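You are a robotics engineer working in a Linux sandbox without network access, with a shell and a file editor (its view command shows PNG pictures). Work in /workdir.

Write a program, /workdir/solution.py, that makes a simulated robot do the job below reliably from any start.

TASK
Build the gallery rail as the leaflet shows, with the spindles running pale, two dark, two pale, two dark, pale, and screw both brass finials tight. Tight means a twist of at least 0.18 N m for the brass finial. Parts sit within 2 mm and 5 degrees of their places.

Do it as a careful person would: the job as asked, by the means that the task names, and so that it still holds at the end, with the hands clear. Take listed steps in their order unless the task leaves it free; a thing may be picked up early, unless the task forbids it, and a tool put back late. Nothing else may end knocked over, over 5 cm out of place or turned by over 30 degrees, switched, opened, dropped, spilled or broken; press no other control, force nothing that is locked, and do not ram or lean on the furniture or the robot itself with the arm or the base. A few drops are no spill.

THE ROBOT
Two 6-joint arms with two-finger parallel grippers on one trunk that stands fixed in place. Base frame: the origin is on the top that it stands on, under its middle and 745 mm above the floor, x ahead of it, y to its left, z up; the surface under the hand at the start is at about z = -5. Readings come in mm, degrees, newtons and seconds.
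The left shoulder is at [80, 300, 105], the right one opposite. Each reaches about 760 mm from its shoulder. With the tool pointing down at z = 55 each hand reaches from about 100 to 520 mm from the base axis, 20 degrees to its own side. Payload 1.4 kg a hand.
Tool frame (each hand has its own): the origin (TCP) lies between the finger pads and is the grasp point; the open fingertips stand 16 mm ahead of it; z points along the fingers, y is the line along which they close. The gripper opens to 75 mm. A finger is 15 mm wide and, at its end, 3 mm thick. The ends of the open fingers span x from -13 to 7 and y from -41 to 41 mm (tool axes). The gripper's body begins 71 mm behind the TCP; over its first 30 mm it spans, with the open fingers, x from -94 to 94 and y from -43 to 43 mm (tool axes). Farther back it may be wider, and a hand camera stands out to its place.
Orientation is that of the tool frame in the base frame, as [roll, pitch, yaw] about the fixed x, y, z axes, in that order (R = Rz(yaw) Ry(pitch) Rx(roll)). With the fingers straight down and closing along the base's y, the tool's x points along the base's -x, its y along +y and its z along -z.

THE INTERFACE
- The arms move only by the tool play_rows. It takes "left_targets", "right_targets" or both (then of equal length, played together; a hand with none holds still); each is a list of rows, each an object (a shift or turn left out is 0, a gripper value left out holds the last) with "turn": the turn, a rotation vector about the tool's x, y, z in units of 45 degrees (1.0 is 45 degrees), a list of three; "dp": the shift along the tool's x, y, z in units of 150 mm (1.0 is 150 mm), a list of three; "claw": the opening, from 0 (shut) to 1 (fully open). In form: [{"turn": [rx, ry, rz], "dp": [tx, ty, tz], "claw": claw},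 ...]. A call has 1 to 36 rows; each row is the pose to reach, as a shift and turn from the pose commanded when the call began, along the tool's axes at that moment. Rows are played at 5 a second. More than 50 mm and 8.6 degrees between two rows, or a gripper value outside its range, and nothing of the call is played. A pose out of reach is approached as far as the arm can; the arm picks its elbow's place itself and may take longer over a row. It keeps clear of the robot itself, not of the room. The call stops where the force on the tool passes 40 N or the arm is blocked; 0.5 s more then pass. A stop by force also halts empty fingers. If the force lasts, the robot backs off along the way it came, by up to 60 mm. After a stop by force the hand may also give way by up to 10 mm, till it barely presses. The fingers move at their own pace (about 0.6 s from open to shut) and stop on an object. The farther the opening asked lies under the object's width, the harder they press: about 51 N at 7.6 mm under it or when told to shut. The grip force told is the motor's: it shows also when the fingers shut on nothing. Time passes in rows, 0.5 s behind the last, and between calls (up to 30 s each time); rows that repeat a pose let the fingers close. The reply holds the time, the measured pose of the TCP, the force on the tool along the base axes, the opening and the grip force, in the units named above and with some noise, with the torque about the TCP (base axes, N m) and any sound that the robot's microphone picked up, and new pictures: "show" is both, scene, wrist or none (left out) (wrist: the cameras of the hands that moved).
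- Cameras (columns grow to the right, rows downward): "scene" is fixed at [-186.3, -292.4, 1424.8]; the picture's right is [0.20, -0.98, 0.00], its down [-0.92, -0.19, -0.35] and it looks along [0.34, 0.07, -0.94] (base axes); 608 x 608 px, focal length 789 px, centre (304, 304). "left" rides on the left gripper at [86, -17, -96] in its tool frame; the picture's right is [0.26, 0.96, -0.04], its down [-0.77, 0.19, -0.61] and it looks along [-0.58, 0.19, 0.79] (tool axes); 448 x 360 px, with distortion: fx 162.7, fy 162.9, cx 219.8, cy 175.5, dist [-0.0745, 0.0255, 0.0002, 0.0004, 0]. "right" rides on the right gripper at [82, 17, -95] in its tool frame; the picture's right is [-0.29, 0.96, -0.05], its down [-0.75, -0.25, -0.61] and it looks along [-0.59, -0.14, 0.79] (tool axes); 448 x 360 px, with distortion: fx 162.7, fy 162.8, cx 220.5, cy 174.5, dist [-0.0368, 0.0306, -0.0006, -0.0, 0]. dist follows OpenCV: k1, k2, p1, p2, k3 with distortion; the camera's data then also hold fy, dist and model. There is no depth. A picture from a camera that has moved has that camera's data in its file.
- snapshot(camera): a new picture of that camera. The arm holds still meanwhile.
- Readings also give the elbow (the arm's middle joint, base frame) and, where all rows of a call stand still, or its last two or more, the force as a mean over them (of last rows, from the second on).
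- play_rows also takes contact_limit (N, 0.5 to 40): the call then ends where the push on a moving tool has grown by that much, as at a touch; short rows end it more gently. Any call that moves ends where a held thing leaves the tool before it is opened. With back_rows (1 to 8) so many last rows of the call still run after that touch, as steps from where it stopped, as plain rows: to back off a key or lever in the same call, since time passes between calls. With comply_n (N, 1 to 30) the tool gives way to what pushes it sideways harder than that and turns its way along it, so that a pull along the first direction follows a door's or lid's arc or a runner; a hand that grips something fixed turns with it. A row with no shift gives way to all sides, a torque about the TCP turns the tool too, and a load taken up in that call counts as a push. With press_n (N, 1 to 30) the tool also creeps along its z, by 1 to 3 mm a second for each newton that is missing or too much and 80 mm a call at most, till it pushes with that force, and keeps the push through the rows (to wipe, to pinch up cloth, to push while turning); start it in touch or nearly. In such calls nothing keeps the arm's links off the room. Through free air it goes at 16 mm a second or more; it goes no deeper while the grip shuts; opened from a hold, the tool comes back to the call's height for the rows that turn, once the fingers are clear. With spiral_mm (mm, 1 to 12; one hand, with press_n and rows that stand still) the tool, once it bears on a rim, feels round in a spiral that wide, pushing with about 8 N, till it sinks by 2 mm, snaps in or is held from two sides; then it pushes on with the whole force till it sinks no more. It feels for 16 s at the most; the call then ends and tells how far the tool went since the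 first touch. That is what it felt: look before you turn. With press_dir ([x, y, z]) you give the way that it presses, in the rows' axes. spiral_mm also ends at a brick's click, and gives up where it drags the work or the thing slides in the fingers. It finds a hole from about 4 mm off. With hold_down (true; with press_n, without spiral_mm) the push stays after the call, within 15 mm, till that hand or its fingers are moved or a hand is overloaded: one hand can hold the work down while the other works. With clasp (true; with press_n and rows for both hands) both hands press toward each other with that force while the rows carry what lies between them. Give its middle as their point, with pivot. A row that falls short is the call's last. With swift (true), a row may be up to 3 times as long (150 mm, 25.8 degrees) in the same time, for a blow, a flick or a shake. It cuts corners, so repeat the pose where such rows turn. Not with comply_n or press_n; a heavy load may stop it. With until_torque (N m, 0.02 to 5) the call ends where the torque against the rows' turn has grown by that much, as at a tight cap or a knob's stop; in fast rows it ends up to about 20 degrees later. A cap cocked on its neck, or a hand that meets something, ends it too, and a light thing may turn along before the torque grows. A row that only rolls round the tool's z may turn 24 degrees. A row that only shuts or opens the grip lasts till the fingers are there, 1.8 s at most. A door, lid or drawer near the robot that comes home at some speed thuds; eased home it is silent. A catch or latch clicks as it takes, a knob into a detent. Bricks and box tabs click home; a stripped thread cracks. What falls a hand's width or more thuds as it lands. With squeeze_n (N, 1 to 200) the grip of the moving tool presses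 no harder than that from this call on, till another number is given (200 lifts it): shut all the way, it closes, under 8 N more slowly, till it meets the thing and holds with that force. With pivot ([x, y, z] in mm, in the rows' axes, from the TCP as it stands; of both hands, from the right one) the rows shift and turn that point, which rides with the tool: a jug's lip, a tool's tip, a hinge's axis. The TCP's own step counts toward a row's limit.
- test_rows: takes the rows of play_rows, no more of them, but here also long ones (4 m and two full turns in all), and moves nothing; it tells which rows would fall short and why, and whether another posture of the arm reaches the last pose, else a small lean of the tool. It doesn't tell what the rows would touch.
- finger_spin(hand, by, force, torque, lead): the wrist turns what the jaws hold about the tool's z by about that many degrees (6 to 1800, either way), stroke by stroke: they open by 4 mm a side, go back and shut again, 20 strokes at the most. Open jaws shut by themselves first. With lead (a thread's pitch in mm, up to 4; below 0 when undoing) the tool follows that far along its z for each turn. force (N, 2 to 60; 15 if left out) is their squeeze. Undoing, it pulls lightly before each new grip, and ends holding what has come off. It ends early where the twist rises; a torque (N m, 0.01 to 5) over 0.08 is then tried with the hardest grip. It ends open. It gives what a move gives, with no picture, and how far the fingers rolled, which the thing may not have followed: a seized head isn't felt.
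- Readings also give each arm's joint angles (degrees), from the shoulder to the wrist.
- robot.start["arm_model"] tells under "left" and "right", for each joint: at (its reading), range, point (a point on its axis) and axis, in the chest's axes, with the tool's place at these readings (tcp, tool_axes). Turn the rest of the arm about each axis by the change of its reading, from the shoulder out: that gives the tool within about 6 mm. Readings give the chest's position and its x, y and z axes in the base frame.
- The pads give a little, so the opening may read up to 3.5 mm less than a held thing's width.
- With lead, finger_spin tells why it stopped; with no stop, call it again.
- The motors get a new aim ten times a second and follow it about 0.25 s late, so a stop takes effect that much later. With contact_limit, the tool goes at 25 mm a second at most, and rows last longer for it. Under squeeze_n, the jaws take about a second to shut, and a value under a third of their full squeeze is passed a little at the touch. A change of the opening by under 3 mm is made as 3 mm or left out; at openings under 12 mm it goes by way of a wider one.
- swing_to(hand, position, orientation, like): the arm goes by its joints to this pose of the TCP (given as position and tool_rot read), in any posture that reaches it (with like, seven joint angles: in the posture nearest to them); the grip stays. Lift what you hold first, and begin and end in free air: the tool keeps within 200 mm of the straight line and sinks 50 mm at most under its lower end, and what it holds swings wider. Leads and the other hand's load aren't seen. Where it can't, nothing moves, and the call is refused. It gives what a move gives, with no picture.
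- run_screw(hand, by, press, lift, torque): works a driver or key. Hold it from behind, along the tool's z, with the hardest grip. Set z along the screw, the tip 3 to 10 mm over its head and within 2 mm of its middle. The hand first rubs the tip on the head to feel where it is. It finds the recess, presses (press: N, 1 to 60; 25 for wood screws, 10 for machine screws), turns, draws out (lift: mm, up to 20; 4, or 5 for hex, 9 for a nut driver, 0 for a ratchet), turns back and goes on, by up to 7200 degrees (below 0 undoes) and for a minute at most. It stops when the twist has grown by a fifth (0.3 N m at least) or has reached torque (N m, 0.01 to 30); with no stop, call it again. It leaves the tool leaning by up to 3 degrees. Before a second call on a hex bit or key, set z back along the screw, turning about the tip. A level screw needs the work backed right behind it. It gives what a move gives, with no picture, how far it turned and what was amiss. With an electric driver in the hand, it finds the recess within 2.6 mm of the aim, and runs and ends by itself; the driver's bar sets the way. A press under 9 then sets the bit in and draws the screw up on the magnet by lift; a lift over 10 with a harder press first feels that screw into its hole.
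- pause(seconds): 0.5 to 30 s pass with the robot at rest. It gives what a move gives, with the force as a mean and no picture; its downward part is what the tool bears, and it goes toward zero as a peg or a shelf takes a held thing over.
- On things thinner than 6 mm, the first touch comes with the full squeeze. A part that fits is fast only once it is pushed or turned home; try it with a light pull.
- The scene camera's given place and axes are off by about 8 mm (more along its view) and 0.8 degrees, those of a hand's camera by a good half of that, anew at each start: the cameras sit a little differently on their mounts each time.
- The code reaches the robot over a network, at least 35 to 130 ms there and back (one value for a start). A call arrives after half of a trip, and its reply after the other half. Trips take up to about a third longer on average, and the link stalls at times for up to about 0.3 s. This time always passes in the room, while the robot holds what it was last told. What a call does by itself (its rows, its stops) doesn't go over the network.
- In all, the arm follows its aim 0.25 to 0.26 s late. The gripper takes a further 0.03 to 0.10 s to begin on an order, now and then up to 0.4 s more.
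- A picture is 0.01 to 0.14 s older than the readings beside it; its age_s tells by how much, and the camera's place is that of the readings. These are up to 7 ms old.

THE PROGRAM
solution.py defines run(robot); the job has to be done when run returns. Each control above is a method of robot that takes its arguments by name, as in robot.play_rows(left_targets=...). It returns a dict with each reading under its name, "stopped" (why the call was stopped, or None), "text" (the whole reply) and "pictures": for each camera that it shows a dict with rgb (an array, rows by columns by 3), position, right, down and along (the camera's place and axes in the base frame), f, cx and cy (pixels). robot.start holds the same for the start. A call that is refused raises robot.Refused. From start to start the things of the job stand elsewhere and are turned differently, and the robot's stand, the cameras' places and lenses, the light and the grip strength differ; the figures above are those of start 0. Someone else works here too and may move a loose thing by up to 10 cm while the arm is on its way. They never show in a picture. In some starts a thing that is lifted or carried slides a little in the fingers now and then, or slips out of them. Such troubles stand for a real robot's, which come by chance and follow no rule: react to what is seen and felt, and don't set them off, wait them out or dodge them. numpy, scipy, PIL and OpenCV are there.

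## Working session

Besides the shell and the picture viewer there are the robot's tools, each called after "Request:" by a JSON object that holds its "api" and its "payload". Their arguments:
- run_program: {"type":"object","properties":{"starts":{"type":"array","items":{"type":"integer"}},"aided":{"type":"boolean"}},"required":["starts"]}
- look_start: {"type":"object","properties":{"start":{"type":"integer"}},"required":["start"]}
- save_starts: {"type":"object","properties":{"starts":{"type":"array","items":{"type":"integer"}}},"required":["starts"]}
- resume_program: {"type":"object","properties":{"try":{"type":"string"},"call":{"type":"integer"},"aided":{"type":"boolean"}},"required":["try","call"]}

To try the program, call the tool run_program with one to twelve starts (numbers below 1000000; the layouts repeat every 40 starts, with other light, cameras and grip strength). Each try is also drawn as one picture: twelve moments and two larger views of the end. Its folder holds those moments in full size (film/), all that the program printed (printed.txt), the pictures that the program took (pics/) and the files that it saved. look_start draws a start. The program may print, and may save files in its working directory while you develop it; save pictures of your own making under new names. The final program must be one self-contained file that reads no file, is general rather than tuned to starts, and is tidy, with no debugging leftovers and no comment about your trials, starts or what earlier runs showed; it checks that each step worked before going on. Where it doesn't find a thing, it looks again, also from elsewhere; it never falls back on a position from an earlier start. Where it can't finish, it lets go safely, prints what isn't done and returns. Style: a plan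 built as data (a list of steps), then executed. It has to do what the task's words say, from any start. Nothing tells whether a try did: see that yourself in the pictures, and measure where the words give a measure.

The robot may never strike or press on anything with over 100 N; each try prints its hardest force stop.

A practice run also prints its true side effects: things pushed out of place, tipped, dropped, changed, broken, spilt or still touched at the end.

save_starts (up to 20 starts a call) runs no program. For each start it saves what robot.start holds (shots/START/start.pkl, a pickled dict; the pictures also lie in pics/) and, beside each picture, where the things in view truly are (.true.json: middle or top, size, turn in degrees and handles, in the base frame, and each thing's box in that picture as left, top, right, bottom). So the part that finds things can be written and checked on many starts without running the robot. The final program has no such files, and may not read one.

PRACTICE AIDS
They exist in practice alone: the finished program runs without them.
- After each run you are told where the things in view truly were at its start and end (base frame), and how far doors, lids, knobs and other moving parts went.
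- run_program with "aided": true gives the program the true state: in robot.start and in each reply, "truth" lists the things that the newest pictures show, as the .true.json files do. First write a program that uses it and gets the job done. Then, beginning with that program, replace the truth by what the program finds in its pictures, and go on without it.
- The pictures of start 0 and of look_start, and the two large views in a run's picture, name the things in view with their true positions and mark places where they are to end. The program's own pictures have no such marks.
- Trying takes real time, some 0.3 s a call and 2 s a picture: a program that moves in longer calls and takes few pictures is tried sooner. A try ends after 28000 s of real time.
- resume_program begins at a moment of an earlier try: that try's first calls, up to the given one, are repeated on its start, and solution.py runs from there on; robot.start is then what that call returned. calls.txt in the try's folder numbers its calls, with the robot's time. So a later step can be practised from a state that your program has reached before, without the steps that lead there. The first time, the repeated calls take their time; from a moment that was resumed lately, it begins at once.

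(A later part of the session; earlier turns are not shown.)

View /workdir/v/m0.png

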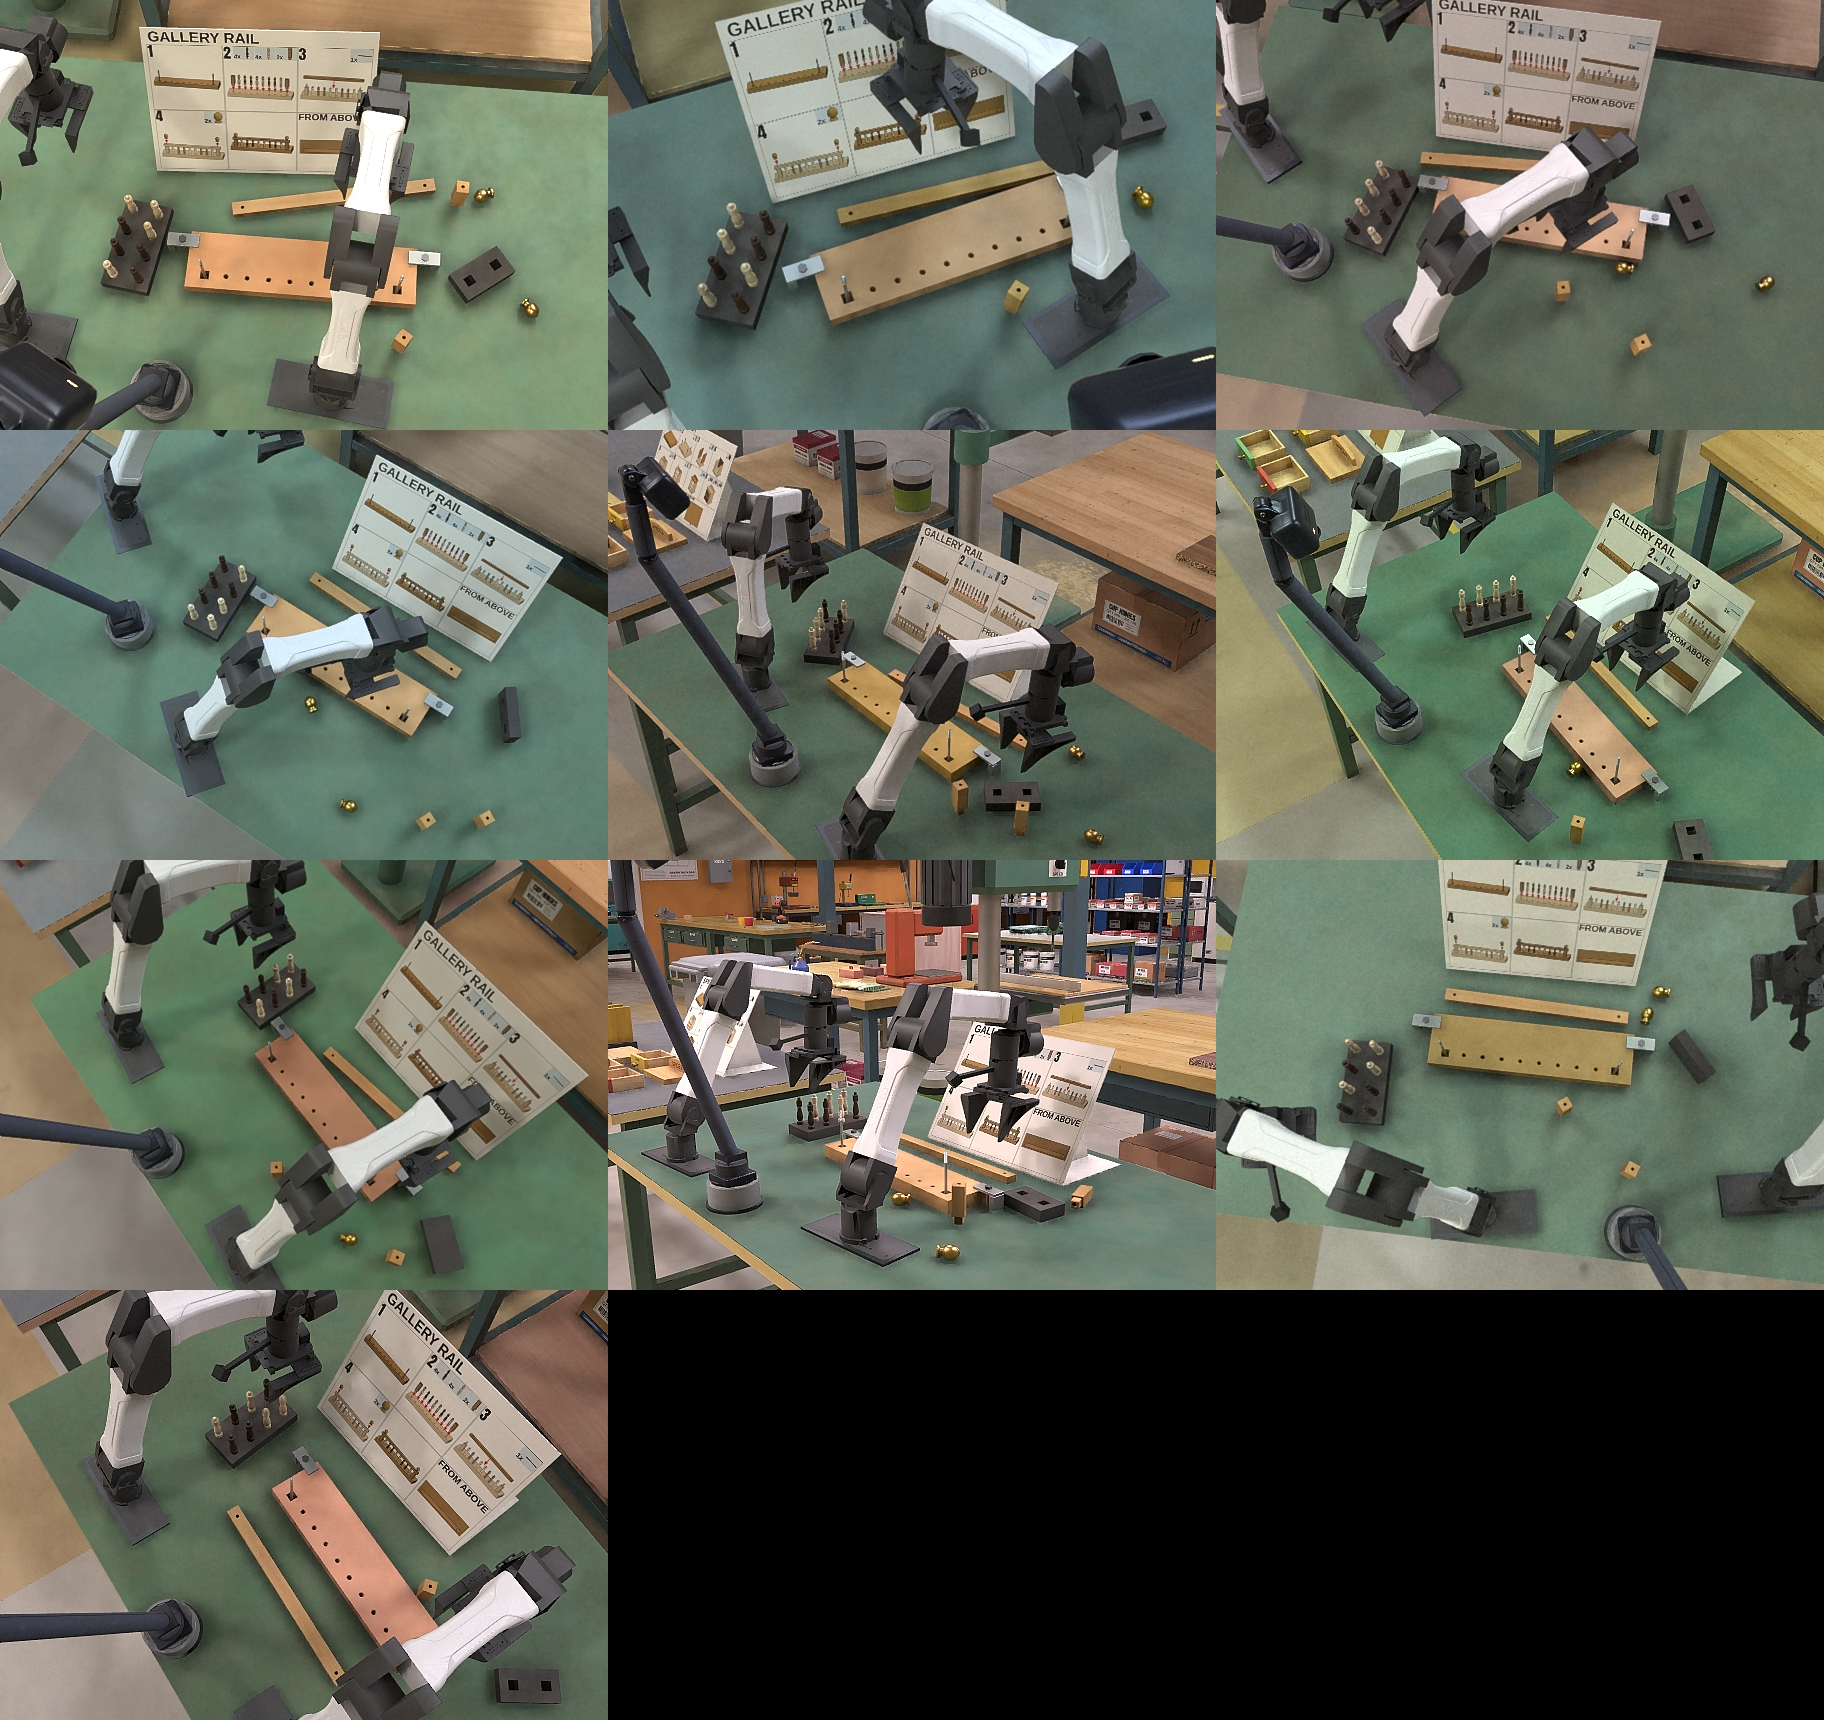

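View /workdir/v/m10.png

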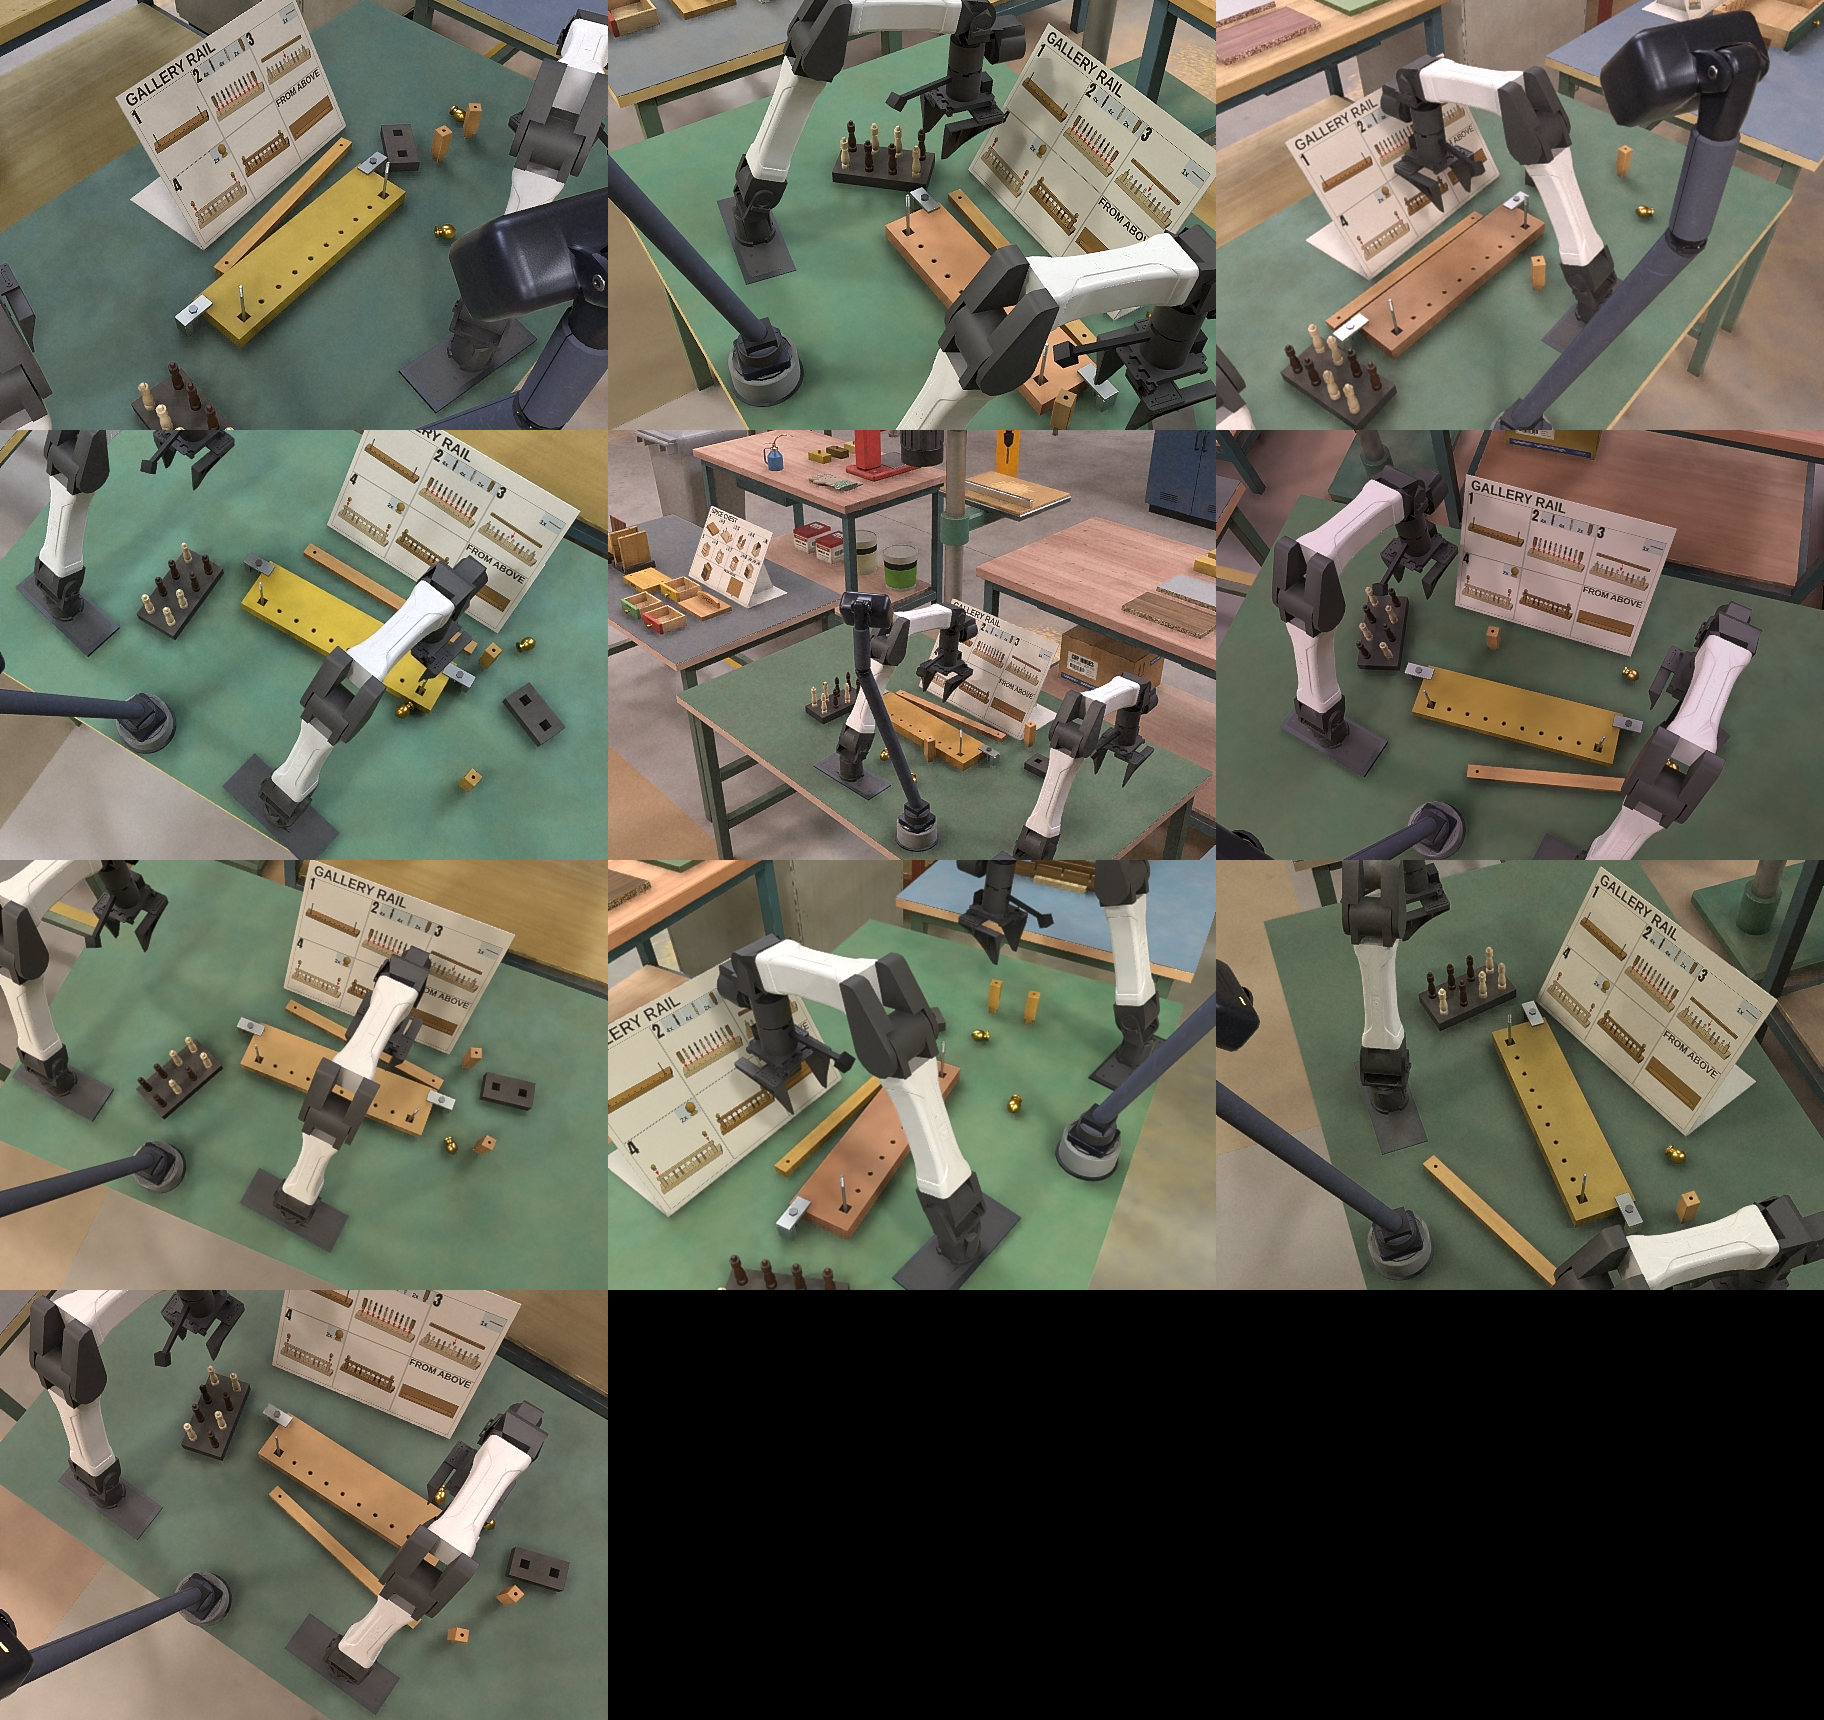

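Request:
{"api": "save_starts", "payload": {"starts": [20,21,22,23,24,25,26,27,28,29,30,31,32,33,34,35,36,37,38,39]}}

```text
shots/20: start.pkl, pics/000_scene.true.json, pics/000_right.true.json, pics/000_left.true.json
shots/21: start.pkl, pics/000_scene.true.json, pics/000_right.true.json, pics/000_left.true.json
shots/22: start.pkl, pics/000_scene.true.json, pics/000_right.true.json, pics/000_left.true.json
shots/23: start.pkl, pics/000_scene.true.json, pics/000_right.true.json, pics/000_left.true.json
shots/24: start.pkl, pics/000_scene.true.json, pics/000_right.true.json, pics/000_left.true.json
shots/25: start.pkl, pics/000_scene.true.json, pics/000_right.true.json, pics/000_left.true.json
shots/26: start.pkl, pics/000_scene.true.json, pics/000_right.true.json, pics/000_left.true.json
shots/27: start.pkl, pics/000_scene.true.json, pics/000_right.true.json, pics/000_left.true.json
shots/28: start.pkl, pics/000_scene.true.json, pics/000_right.true.json, pics/000_left.true.json
shots/29: start.pkl, pics/000_scene.true.json, pics/000_right.true.json, pics/000_left.true.json
shots/30: start.pkl, pics/000_scene.true.json, pics/000_right.true.json, pics/000_left.true.json
shots/31: start.pkl, pics/000_scene.true.json, pics/000_right.true.json, pics/000_left.true.json
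shots/32: start.pkl, pics/000_scene.true.json, pics/000_right.true.json, pics/000_left.true.json
shots/33: start.pkl, pics/000_scene.true.json, pics/000_right.true.json, pics/000_left.true.json
shots/34: start.pkl, pics/000_scene.true.json, pics/000_right.true.json, pics/000_left.true.json
shots/35: start.pkl, pics/000_scene.true.json, pics/000_right.true.json, pics/000_left.true.json
shots/36: start.pkl, pics/000_scene.true.json, pics/000_right.true.json, pics/000_left.true.json
shots/37: start.pkl, pics/000_scene.true.json, pics/000_right.true.json, pics/000_left.true.json
shots/38: start.pkl, pics/000_scene.true.json, pics/000_right.true.json, pics/000_left.true.json
shots/39: start.pkl, pics/000_scene.true.json, pics/000_right.true.json, pics/000_left.true.json
```

Request:
{"api": "look_start", "payload": {"start": 9}}

```text
clock: 0.0
left_position: [396.6, 297.0, 110.0]
left_tool_rot: [-179.9, -1.6, -179.9]
left_contact_force: [0.1, -1.4, -0.2]
left_torque: [0.0, 0.0, 0.0]
left_gripper_width: 74.9
left_grasp_force: 0.2
left_joint angles: [0.4, 25.8, 0.0, 76.5, 79.2, 89.9, 0.5]
left_elbow: [195.0, 298.9, 343.0]
right_position: [397.6, -296.9, 117.7]
right_tool_rot: [179.8, -2.2, -180.0]
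right_contact_force: [0.3, 0.4, -0.1]
right_torque: [-0.02, 0.03, 0.01]
right_gripper_width: 74.9
right_grasp_force: 0.1
right_joint angles: [0.4, 26.7, 0.0, 73.6, 81.8, 89.8, 0.4]
right_elbow: [199.0, -299.1, 340.9]
chest position: [-0.0, 0.1, 105.0]
chest axes: [[1.0, 0.0, 0.0], [0.0, 1.0, 0.0], [0.0, 0.0, 1.0]]
pictures: runs/003_start9/pics/000_scene.png, runs/003_start9/pics/000_right.png, runs/003_start9/pics/000_left.png
```

```bash
cd /workdir; cat > lst.py <<'E'
import json,numpy as np
for s in range(40):
  T={}
  for c in ('scene','left','right'):
    for t in json.load(open(f'shots/{s}/pics/000_{c}.true.json'))['things']:
      T[(t['name'],tuple(t['centre']))]=t
  out=[]
  for (n,c),t in sorted(T.items()):
    if 'spindle' in n and 'block' not in n: 
        if t['tilt']: out.append('SPTILT')
        continue
    if n in('post block','gallery rail leaflet'): continue
    d=min(np.hypot(c[0]-60,c[1]-300),np.hypot(c[0]-60,c[1]+300))
    sn={'brass finial':'F','gallery post':'P','top rail':'R','spindle block':'B'}.get(n,n)
    out.append(f"{sn}({c[0]:.0f},{c[1]:.0f})r{d:.0f}"+(f"t{t['tilt']}" if t['tilt']!=(90 if sn=='F' else 0) else '')+(f"y{t['yaw']:.0f}" if sn=='R' else ''))
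  print(s,' '.join(out))
E
python3 lst.py; python3 -c "
from PIL import Image
W=Image.new('RGB',(400*5,300*4))
for i in range(20):
    im=Image.open(f'shots/{20+i}/pics/000_scene.png').crop((0,50,608,506)).resize((400,300),Image.LANCZOS)
    W.paste(im,((i%5)*400,(i//5)*300))
W.save('v/m20.png')"
```

```text
0 F(286,-633)r402 F(498,-520)r490 P(167,-406)r151 P(476,-470)r449 B(259,115)r272 R(436,-233)r382y109
1 F(166,-475)r205 P(129,-190)r130 P(414,-493)r403 B(399,128)r380 R(339,-232)r287y-107
2 F(494,-411)r448 F(696,-602)r704 P(361,-380)r311 P(413,-548)r431 B(179,-15)r309 R(458,-97)r447y-42
3 F(330,-303)r270 F(334,-536)r362 P(469,-619)r519 P(583,-653)r631 B(212,-4)r333 R(546,-179)r501y-55
4 F(477,-471)r451 F(587,-260)r529 P(286,-288)r226 P(363,-390)r316 B(280,375)r232 R(435,-8)r475y112
5 F(147,-612)r324 F(201,-350)r150 P(90,-469)r172 B(370,115)r361 R(440,-186)r397y-98
6 F(265,-370)r217 P(207,-174)r194 P(321,-448)r300 B(423,216)r373 R(500,-170)r459y-76
7 F(109,-465)r172 F(216,-243)r166 P(231,-380)r189 P(460,-487)r442t90 B(427,233)r373 R(473,-124)r449y-95
8 F(454,-81)r451 F(505,-118)r481 P(124,-2)r305 P(262,118)r272 B(352,529)r371 R(494,156)r457y-102
9 F(282,-363)r231 F(295,-523)r324 P(278,-424)r251 P(432,-207)r383 B(350,277)r291 R(214,-57)r288y88
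10 F(264,-435)r245 F(482,-675)r565 P(417,-558)r440 P(432,-655)r514 B(197,123)r224 R(487,-247)r430y-71
11 F(593,-135)r558 P(296,-84)r320 P(359,-245)r304 B(325,368)r274 R(444,56)r455y-82
12 F(124,-605)r312 F(253,-489)r270 P(182,-288)r123 P(239,-700)r438 B(311,97)r323 R(410,-172)r373y88
13 F(359,-341)r302 F(628,-430)r583 P(329,-520)r348 P(545,-394)r494 B(236,150)r231 R(518,-163)r478y-81
14 F(146,152)r171 F(177,287)r118 P(255,187)r225 P(502,24)r521 B(264,580)r346 R(458,292)r398y-86
15 F(339,-350)r283 F(486,-192)r439 P(403,106)r394 P(554,-343)r496 B(308,341)r251 R(211,-174)r197y-66
16 F(290,-263)r233 F(341,-536)r367 P(365,-592)r422 P(534,-490)r511 B(193,67)r268 R(463,-260)r405y-92
17 F(166,-13)r306 F(339,-142)r321 P(294,-266)r236 P(380,-247)r324 B(185,549)r279 R(401,187)r359y-84
18 F(421,-312)r361 F(507,5)r536 P(381,-288)r321 P(469,-108)r452 B(273,487)r283 R(174,-38)r286y115
19 F(457,-268)r398 F(464,-377)r411 P(229,-446)r223 P(352,-486)r346 B(327,218)r279 R(235,-178)r213y82
20 F(164,-139)r192 F(441,-343)r383 P(51,-128)r172t90 P(252,-534)r303 B(397,284)r337 R(395,-59)r413y-94
21 F(144,-228)r111 F(162,-87)r236 P(141,3)r308 P(175,-195)r156 B(483,375)r430 R(435,-19)r469y-92
22 F(196,-415)r178 F(289,-597)r375 P(240,-563)r319 P(263,-666)r419 B(346,124)r336 R(430,-168)r393y-74
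23 F(265,-207)r225 F(364,-295)r304 P(302,-409)r265 P(455,-234)r400 B(450,324)r391 R(171,-11)r310y-84
24 F(151,-447)r173 F(178,-303)r118 P(220,-728)r457 P(288,-499)r303 B(442,86)r438 R(468,-181)r425y-98
25 F(185,-130)r211 F(294,-65)r332 P(343,-410)r304 P(398,-397)r352 B(480,257)r422 R(494,-143)r462y-90
26 F(344,-320)r285 F(636,-315)r576 P(177,-74)r254 P(393,-281)r334 B(351,312)r291 R(470,-77)r467y-80
27 F(162,-530)r252 F(199,-204)r169 P(-23,-597)r308 P(135,-664)r372 B(298,74)r328 R(401,-269)r342y-89
28 F(166,33)r287 F(243,-184)r217 P(155,-19)r297 P(199,181)r183 B(257,590)r351 R(444,242)r388y-100
29 F(191,-233)r147 F(194,-310)r134 P(207,-447)r208 P(289,-290)r229 B(419,306)r359 R(443,-75)r444y-102
30 F(303,-323)r244 F(460,-642)r526 P(271,-95)r294 P(300,-475)r297 B(269,162)r250 R(489,-105)r471y-84
31 F(376,-538)r396 F(715,-312)r655 P(409,-313)r349 P(419,-478)r401 B(242,180)r218 R(467,-103)r452y-43
32 F(140,-238)r101 F(204,-357)r155 P(90,-464)r167 P(252,-561)r324 B(365,120)r354 R(428,-267)r369y-96
33 F(246,-73)r293 F(434,-433)r397 P(266,-448)r254 P(402,-579)r441 B(433,271)r374 R(437,-148)r406y-88
34 F(197,-349)r145 F(286,-327)r228 P(423,-361)r368 B(307,236)r255 R(486,-9)r516y105
35 F(131,102)r210 F(268,-309)r208 P(344,-163)r315 P(360,-60)r384 B(307,556)r356 R(481,201)r432y-105
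36 F(367,-386)r319 F(499,-162)r460 P(339,-333)r281 P(425,-338)r367 B(419,264)r361 R(197,-63)r274y101
37 F(295,-392)r252 F(500,-674)r577 P(337,-561)r381 P(639,-653)r678 B(295,93)r313 R(454,-204)r406y-53
38 F(141,-466)r185 F(309,-364)r257 P(220,-189)r195 P(472,-386)r421 B(243,193)r212 R(447,-57)r457y-95
39 F(229,-632)r373 F(235,-515)r277 P(248,-734)r473 P(496,-591)r524 B(290,106)r301 R(487,-220)r434y86
```

View /workdir/v/m20.png

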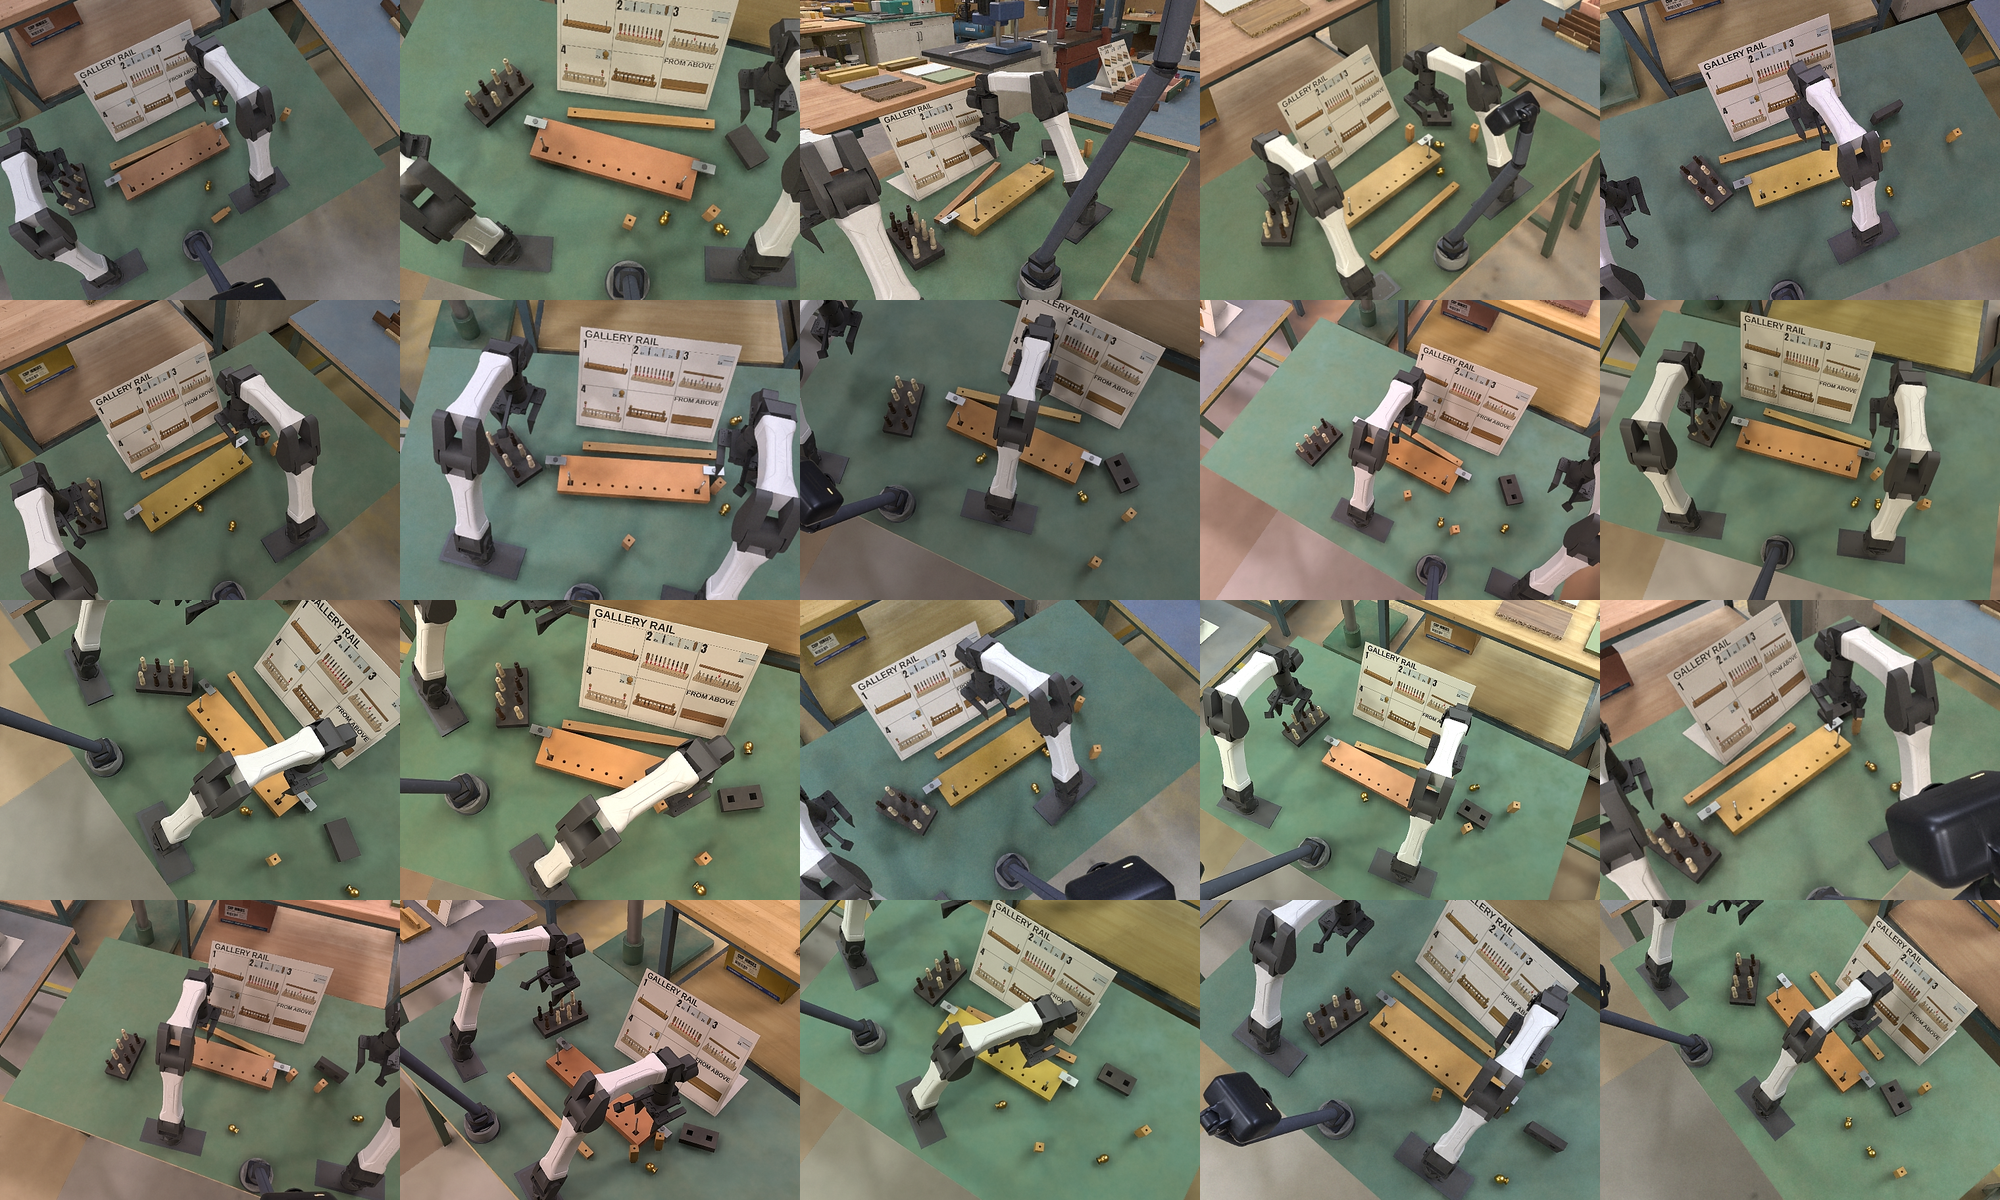

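```bash
cd /workdir; python3 -c "
from PIL import Image
im=Image.open('runs/003_start9/pics/000_scene.png')
im.resize((1216,1216),Image.LANCZOS).crop((200,100,1216,1000)).save('v/a.png')
"; cat runs/003_start9/pics/000_scene.json; ls runs runs/003_start9
```

```text
{"position": [92.8, -257.2, 1072.2], "right": [0.8308, -0.5566, 0.0], "down": [-0.5336, -0.7965, -0.2844], "along": [0.1583, 0.2363, -0.9587], "f": 574.8, "cx": 304.0, "cy": 304.0, "age_s": 0.078}runs:
003_start9

runs/003_start9:
pics
```

View /workdir/v/a.png

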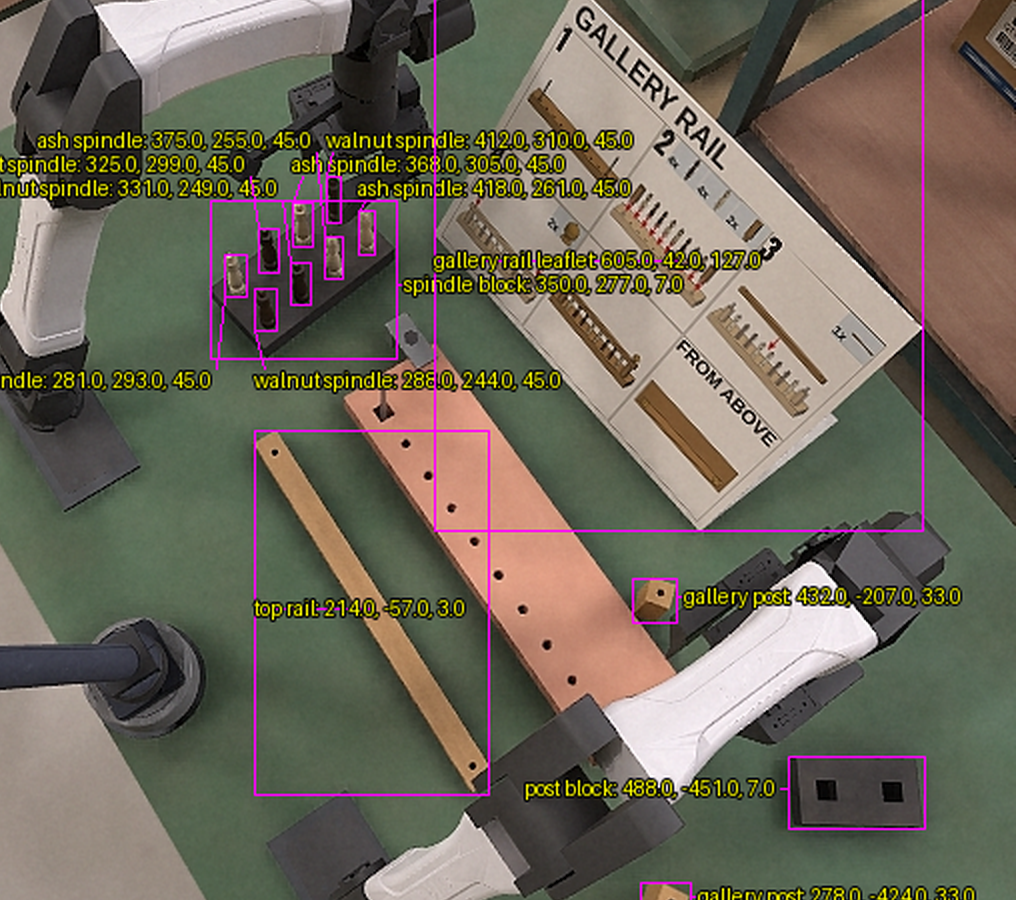

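```bash
mkdir -p /workdir/src /workdir/exp; cd /workdir; cat > src/kin0.py <<'E'
import numpy as np
from scipy.spatial.transform import Rotation as Rot
def rv(v): return Rot.from_rotvec(v).as_matrix()
def lg(R): return Rot.from_matrix(R).as_rotvec()
def rpy(a): return Rot.from_euler('xyz',a,degrees=True).as_matrix()
def pose(R,p):
    T=np.eye(4);T[:3,:3]=R;T[:3,3]=p;return T
SIDE={'left':1,'right':-1}
L1,L2,OFF,L3,L4,TX=264.0,252.24,np.radians(13.76),74.05,166.3,44.0
DOWN=np.diag([-1.,1,-1])
def Rx(a): c,s=np.cos(a),np.sin(a);return np.array([[1,0,0],[0,c,-s],[0,s,c]])
def Ry(a): c,s=np.cos(a),np.sin(a);return np.array([[c,0,s],[0,1,0],[-s,0,c]])
def Rz(a): c,s=np.cos(a),np.sin(a);return np.array([[c,-s,0],[s,c,0],[0,0,1]])
def fk(hand,q):
    """q: 6 joint readings, degrees"""
    s=SIDE[hand];q=np.radians(q)
    R=Rz(-s*q[0]);p=np.array([60,300*s,105.])+R@[20,0,0]
    p=p+R@Ry(q[1])@[0,0,L1]
    p=p+R@Ry(q[1]+q[2]-OFF)@[0,0,L2]
    R=R@Ry(q[1]+q[2]+q[3]);p=p+R@[0,0,L3]
    R=R@Rx(-s*(q[4]-np.pi/2))@Rz(-s*q[5])
    return pose(R,p+R@[TX,0,L4])
LO=np.array([-148,-88,2,-88,2,-118.]);HI=np.array([173,118,175,88,178,118.])
def ik(hand,T):
    s=SIDE[hand];R=T[:3,:3];w=T[:3,3]-R@[TX,0,L4]-[60,300*s,105]
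    a=np.arctan2(w[1],w[0]);M=Rz(-a)@R
    z=M[:,2];b=np.arcsin(np.clip(-z[1],-1,1));p=np.arctan2(z[0],z[2])%(2*np.pi)
    N=Rx(-b)@Ry(-p)@M;r=np.arctan2(N[1,0],N[0,0])
    u=np.hypot(w[0],w[1])-20-L3*np.sin(p);v=w[2]-L3*np.cos(p)
    c=(u*u+v*v-L1*L1-L2*L2)/(2*L1*L2)
    if abs(c)>1: return None
    e=np.arccos(c);q2=np.arctan2(u,v)-np.arctan2(L2*np.sin(e),L1+L2*np.cos(e))
    q=np.degrees([-s*a,q2,e+OFF,p-q2-e-OFF,np.pi/2-s*b,-s*r])
    return q if np.all(q>=LO) and np.all(q<=HI) else None
E
cat > t.py <<'E'
import sys;sys.path.insert(0,'src')
from kin0 import *
import pickle
s=pickle.load(open('shots/0/start.pkl','rb'))
for h in SIDE:
    q=np.delete(s['arm_model'][h]['at'],2);T=fk(h,q)
    print(T[:3,3].round(2),s[h+'_position'],np.degrees(lg(T[:3,:3].T@rpy(s[h+'_tool_rot']))).round(2),ik(h,T).round(2),q)
E
python3 t.py
cat > exp/e1.py <<'E'
import pickle
class Arm:
    def __init__(s,robot,hand,log):
        s.r=robot;s.h=hand;s.log=log;st=robot.start
        s.cmd=pose(DOWN,np.array(st[hand+'_position'])+[3,0,10])
        s.last=st
    def meas(s): return pose(rpy(s.last[s.h+'_tool_rot']),s.last[s.h+'_position'])
    def rows(s,Ts,claw=None,**kw):
        for i in range(0,len(Ts),36):
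            rows=[]
            for T in Ts[i:i+36]:
                D=np.linalg.inv(s.cmd)@T
                r={'turn':list(np.degrees(lg(D[:3,:3]))/45),'dp':list(D[:3,3]/150)}
                if claw is not None: r['claw']=claw
                rows.append(r)
            s.last=s.r.play_rows(**{s.h+'_targets':rows},**kw);s.cmd=Ts[i:i+36][-1]
            s.log.append(dict(hand=s.h,cmd=s.cmd,rep=s.last))
            if s.last['stopped']: print('STOP',s.last['stopped'])
    def goto(s,T,hold=2,**kw):
        q0,q1=ik(s.h,s.cmd),ik(s.h,T)
        if q1 is None: print('no ik',T[:3,3]);return False
        n=1
        while True:
            Ts=[fk(s.h,q0+(q1-q0)*k/n) for k in range(n+1)]
            if all(np.linalg.norm(a[:3,3]-b[:3,3])<40 and np.linalg.norm(lg(a[:3,:3].T@b[:3,:3]))<np.radians(8) for a,b in zip(Ts,Ts[1:])): break
            n+=1
        s.rows(Ts[1:]+[T]*hold,**kw)
        M=s.meas();print(s.h,T[:3,3].round(1),'dp',(M[:3,3]-T[:3,3]).round(1),'dr',np.degrees(lg(M[:3,:3]@T[:3,:3].T)).round(1),'dq',(np.delete(s.last[s.h+'_joint angles'],2)-q1).round(1),'F',s.last[s.h+'_contact_force'])
        return True
def run(robot):
    log=[];rng=np.random.default_rng(1)
    A={h:Arm(robot,h,log) for h in SIDE}
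    for h in SIDE:
        a=A[h];sg=SIDE[h]
        a.goto(pose(DOWN,[300,300*sg,160]),show='wrist')
        if h=='left': print(a.last['text'])
        n=0
        while n<22:
            p=np.array([rng.uniform(220,370),(rng.uniform(-60,200) if h=='left' else rng.uniform(-260,60)),rng.uniform(150,190)])
            R=rv(np.radians([rng.uniform(-25,25),rng.uniform(-25,15),0]))@Rz(np.radians(rng.uniform(-90,90)))@DOWN
            T=pose(R,p);q=ik(h,T)
            if q is None or np.any(q<LO+4) or np.any(q>HI-4): continue
            a.goto(T,show='wrist');n+=1
        a.goto(pose(DOWN,[300,300*sg,160]),show='both')
        for d in ([1,0,0],[1,0,0],[1,0,0],[-1,0,0],[-1,0,0],[-1,0,0],[0,1,0],[0,1,0],[0,1,0],[0,-1,0],[0,-1,0],[0,-1,0],[0,0,1],[0,0,1],[0,0,1],[0,0,-1],[0,0,-1],[0,0,-1]):
            T=a.cmd.copy();T[:3,3]+=np.array(d)*2;a.goto(T)
    pickle.dump(dict(log=log,start=robot.start),open('log.pkl','wb'))
E
cat src/kin0.py exp/e1.py > solution.py
```

```text
[395.99 296.89 109.73] [396.0, 297.0, 109.9] [-0.01 -0.02  0.  ] [ 0.4  25.83 76.56 79.33 89.87  0.5 ] [ 0.4  25.83 76.56 79.33 89.87  0.5 ]
[ 396.77 -296.38  117.78] [396.7, -296.3, 117.9] [-0.01  0.04 -0.  ] [ 0.41 26.66 73.63 81.97 89.69  0.41] [ 0.41 26.66 73.63 81.97 89.69  0.41]
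```

Request:
{"api": "run_program", "payload": {"starts": [9], "aided": true}}

```text
start 9: the program ran to its end; ended at 179 s after 84 calls; force stops 0; side effects: none; picture: runs/004_start9/film.png
truly, at the start (base frame, mm): ash spindle middle [418.0, 261.0, 45.0], turned -145.0 degrees; walnut spindle middle [331.0, 249.0, 45.0], turned -55.0 degrees; walnut spindle middle [288.0, 244.0, 45.0], turned -119.0 degrees; ash spindle middle [368.0, 305.0, 45.0], turned 48.0 degrees; ash spindle middle [281.0, 293.0, 45.0], turned 54.0 degrees; walnut spindle middle [412.0, 310.0, 45.0], turned -163.0 degrees; walnut spindle middle [325.0, 299.0, 45.0], turned -108.0 degrees; ash spindle middle [375.0, 255.0, 45.0], turned -154.0 degrees; gallery post middle [278.0, -424.0, 33.0], turned -60.0 degrees; gallery post middle [432.0, -207.0, 33.0], turned -142.0 degrees; top rail middle [214.0, -57.0, 3.0], turned 88.0 degrees; brass finial middle [295.0, -523.0, 8.0], turned -8.0 degrees; brass finial middle [282.0, -363.0, 8.0], turned -25.0 degrees; spindle block middle [350.0, 277.0, 7.0], turned -83.0 degrees; post block middle [488.0, -451.0, 7.0], turned -35.0 degrees; gallery rail leaflet middle [605.0, 42.0, 127.0], turned -86.0 degrees
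truly, at the end (base frame, mm): ash spindle middle [418.0, 261.0, 45.0], turned -145.0 degrees; walnut spindle middle [331.0, 249.0, 45.0], turned -55.0 degrees; walnut spindle middle [288.0, 244.0, 45.0], turned -119.0 degrees; ash spindle middle [368.0, 305.0, 45.0], turned 48.0 degrees; ash spindle middle [281.0, 293.0, 45.0], turned 54.0 degrees; walnut spindle middle [412.0, 310.0, 45.0], turned -163.0 degrees; walnut spindle middle [325.0, 299.0, 45.0], turned -108.0 degrees; ash spindle middle [375.0, 255.0, 45.0], turned -154.0 degrees; gallery post middle [278.0, -424.0, 33.0], turned -60.0 degrees; gallery post middle [432.0, -207.0, 33.0], turned -142.0 degrees; top rail middle [214.0, -57.0, 3.0], turned 88.0 degrees; brass finial middle [295.0, -523.0, 8.0], turned -8.0 degrees; brass finial middle [282.0, -363.0, 8.0], turned -25.0 degrees; spindle block middle [350.0, 277.0, 7.0], turned -83.0 degrees; post block middle [488.0, -451.0, 7.0], turned -35.0 degrees; gallery rail leaflet middle [605.0, 42.0, 127.0], turned -86.0 degrees
 0.6  0.4 -0.2 -0.6] F [-1.7, 0.4, -1.0]
right [ 255.5 -248.8  180.8] dp [-0.9 -0.2 -4.5] dr [-0.2  2.3 -0. ] dq [ 0.4  1.4 -0.1  0.7  0.8  0.4] F [0.9, 0.1, 1.5]
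right [235.4 -92.3 184.2] dp [-1.5 -0.7 -4.4] dr [0.5 2.4 0.3] dq [-1.5  0.4  0.4 -0.1 -2.6 -1.3] F [-0.5, -0.4, -0.9]
right [ 300. -300.  160.] dp [-2.2 -0.1 -7.7] dr [-0.2  2.  -0.1] dq [ 0.1  1.1  0.9 -0.1  0.2  0.2] F [-1.7, 0.2, -0.6]
right [ 302. -300.  160.] dp [-2.7 -0.3 -7.3] dr [-0.2  2.   0. ] dq [0.1 1.1 1.  0.  0.2 0.1] F [-0.8, -0.8, -0.2]
right [ 304. -300.  160.] dp [-2.5 -0.2 -6.8] dr [-0.2  2.   0. ] dq [0.1 1.1 0.8 0.1 0.2 0.1] F [0.0, -1.0, -0.2]
right [ 306. -300.  160.] dp [-2.9 -0.8 -7.4] dr [-0.2  2.1  0. ] dq [0.  1.1 1.  0.1 0.2 0. ] F [-0.7, 0.1, -1.3]
right [ 304. -300.  160.] dp [-1.3 -0.7 -7.3] dr [-0.2  2.2  0. ] dq [0.  1.4 0.5 0.2 0.2 0. ] F [0.0, -0.2, 0.6]
right [ 302. -300.  160.] dp [ 0.  -0.5 -6.8] dr [-0.2  2.1  0. ] dq [0.  1.8 0.1 0.2 0.2 0. ] F [0.9, -0.2, 0.4]
right [ 300. -300.  160.] dp [-0.9 -0.8 -7.1] dr [-0.2  2.2  0. ] dq [0.  1.6 0.3 0.2 0.2 0. ] F [0.3, 0.6, -0.5]
right [ 300. -298.  160.] dp [-1.1 -1.2 -7.2] dr [-0.2  2.3  0. ] dq [-0.1  1.6  0.5  0.2  0.2 -0.1] F [0.0, 0.9, -0.3]
right [ 300. -296.  160.] dp [-1.2 -2.  -7.4] dr [-0.2  2.3  0. ] dq [-0.3  1.6  0.5  0.2  0.2 -0.3] F [0.6, 0.4, -0.4]
right [ 300. -294.  160.] dp [-1.4 -1.7 -7.4] dr [-0.2  2.3  0. ] dq [-0.2  1.6  0.5  0.2  0.2 -0.2] F [0.6, -0.3, 0.1]
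right [ 300. -296.  160.] dp [-1.3 -0.9 -7.4] dr [-0.2  2.3 -0.1] dq [-0.1  1.6  0.5  0.2  0.2  0.1] F [0.0, 0.0, 0.0]
right [ 300. -298.  160.] dp [-1.3 -0.1 -7.3] dr [-0.2  2.3 -0.1] dq [0.1 1.6 0.5 0.2 0.2 0.2] F [1.3, -0.3, -0.3]
right [ 300. -300.  160.] dp [-1.3  0.  -7.1] dr [-0.2  2.2 -0.1] dq [0.1 1.5 0.4 0.2 0.2 0.2] F [1.0, 0.9, 0.2]
right [ 300. -300.  162.] dp [-2.  -0.3 -9. ] dr [-0.2  2.4  0. ] dq [ 0.1  1.5  0.9 -0.   0.2  0.1] F [-0.2, 0.4, -0.2]
right [ 300. -300.  164.] dp [-1.8 -0.4 -8.7] dr [-0.2  2.3  0. ] dq [ 0.   1.4  0.9 -0.1  0.2  0.1] F [1.0, -0.5, -1.1]
right [ 300. -300.  166.] dp [-1.8 -0.4 -8.4] dr [-0.2  2.3  0. ] dq [ 0.   1.3  0.9 -0.   0.2  0.1] F [0.3, 0.3, -1.2]
right [ 300. -300.  164.] dp [-1.6 -0.3 -6.5] dr [-0.2  2.2  0. ] dq [0.1 1.4 0.4 0.4 0.2 0.1] F [-0.1, 1.1, 0.7]
right [ 300. -300.  162.] dp [-2.3 -0.3 -6.8] dr [-0.2  2.5  0. ] dq [0.1 1.5 0.5 0.5 0.2 0.1] F [1.0, 0.0, 1.0]
right [ 300. -300.  160.] dp [-1.9  0.  -6.6] dr [-0.2  2.4  0. ] dq [0.1 1.5 0.3 0.4 0.2 0.1] F [0.9, 0.7, 0.5]
```

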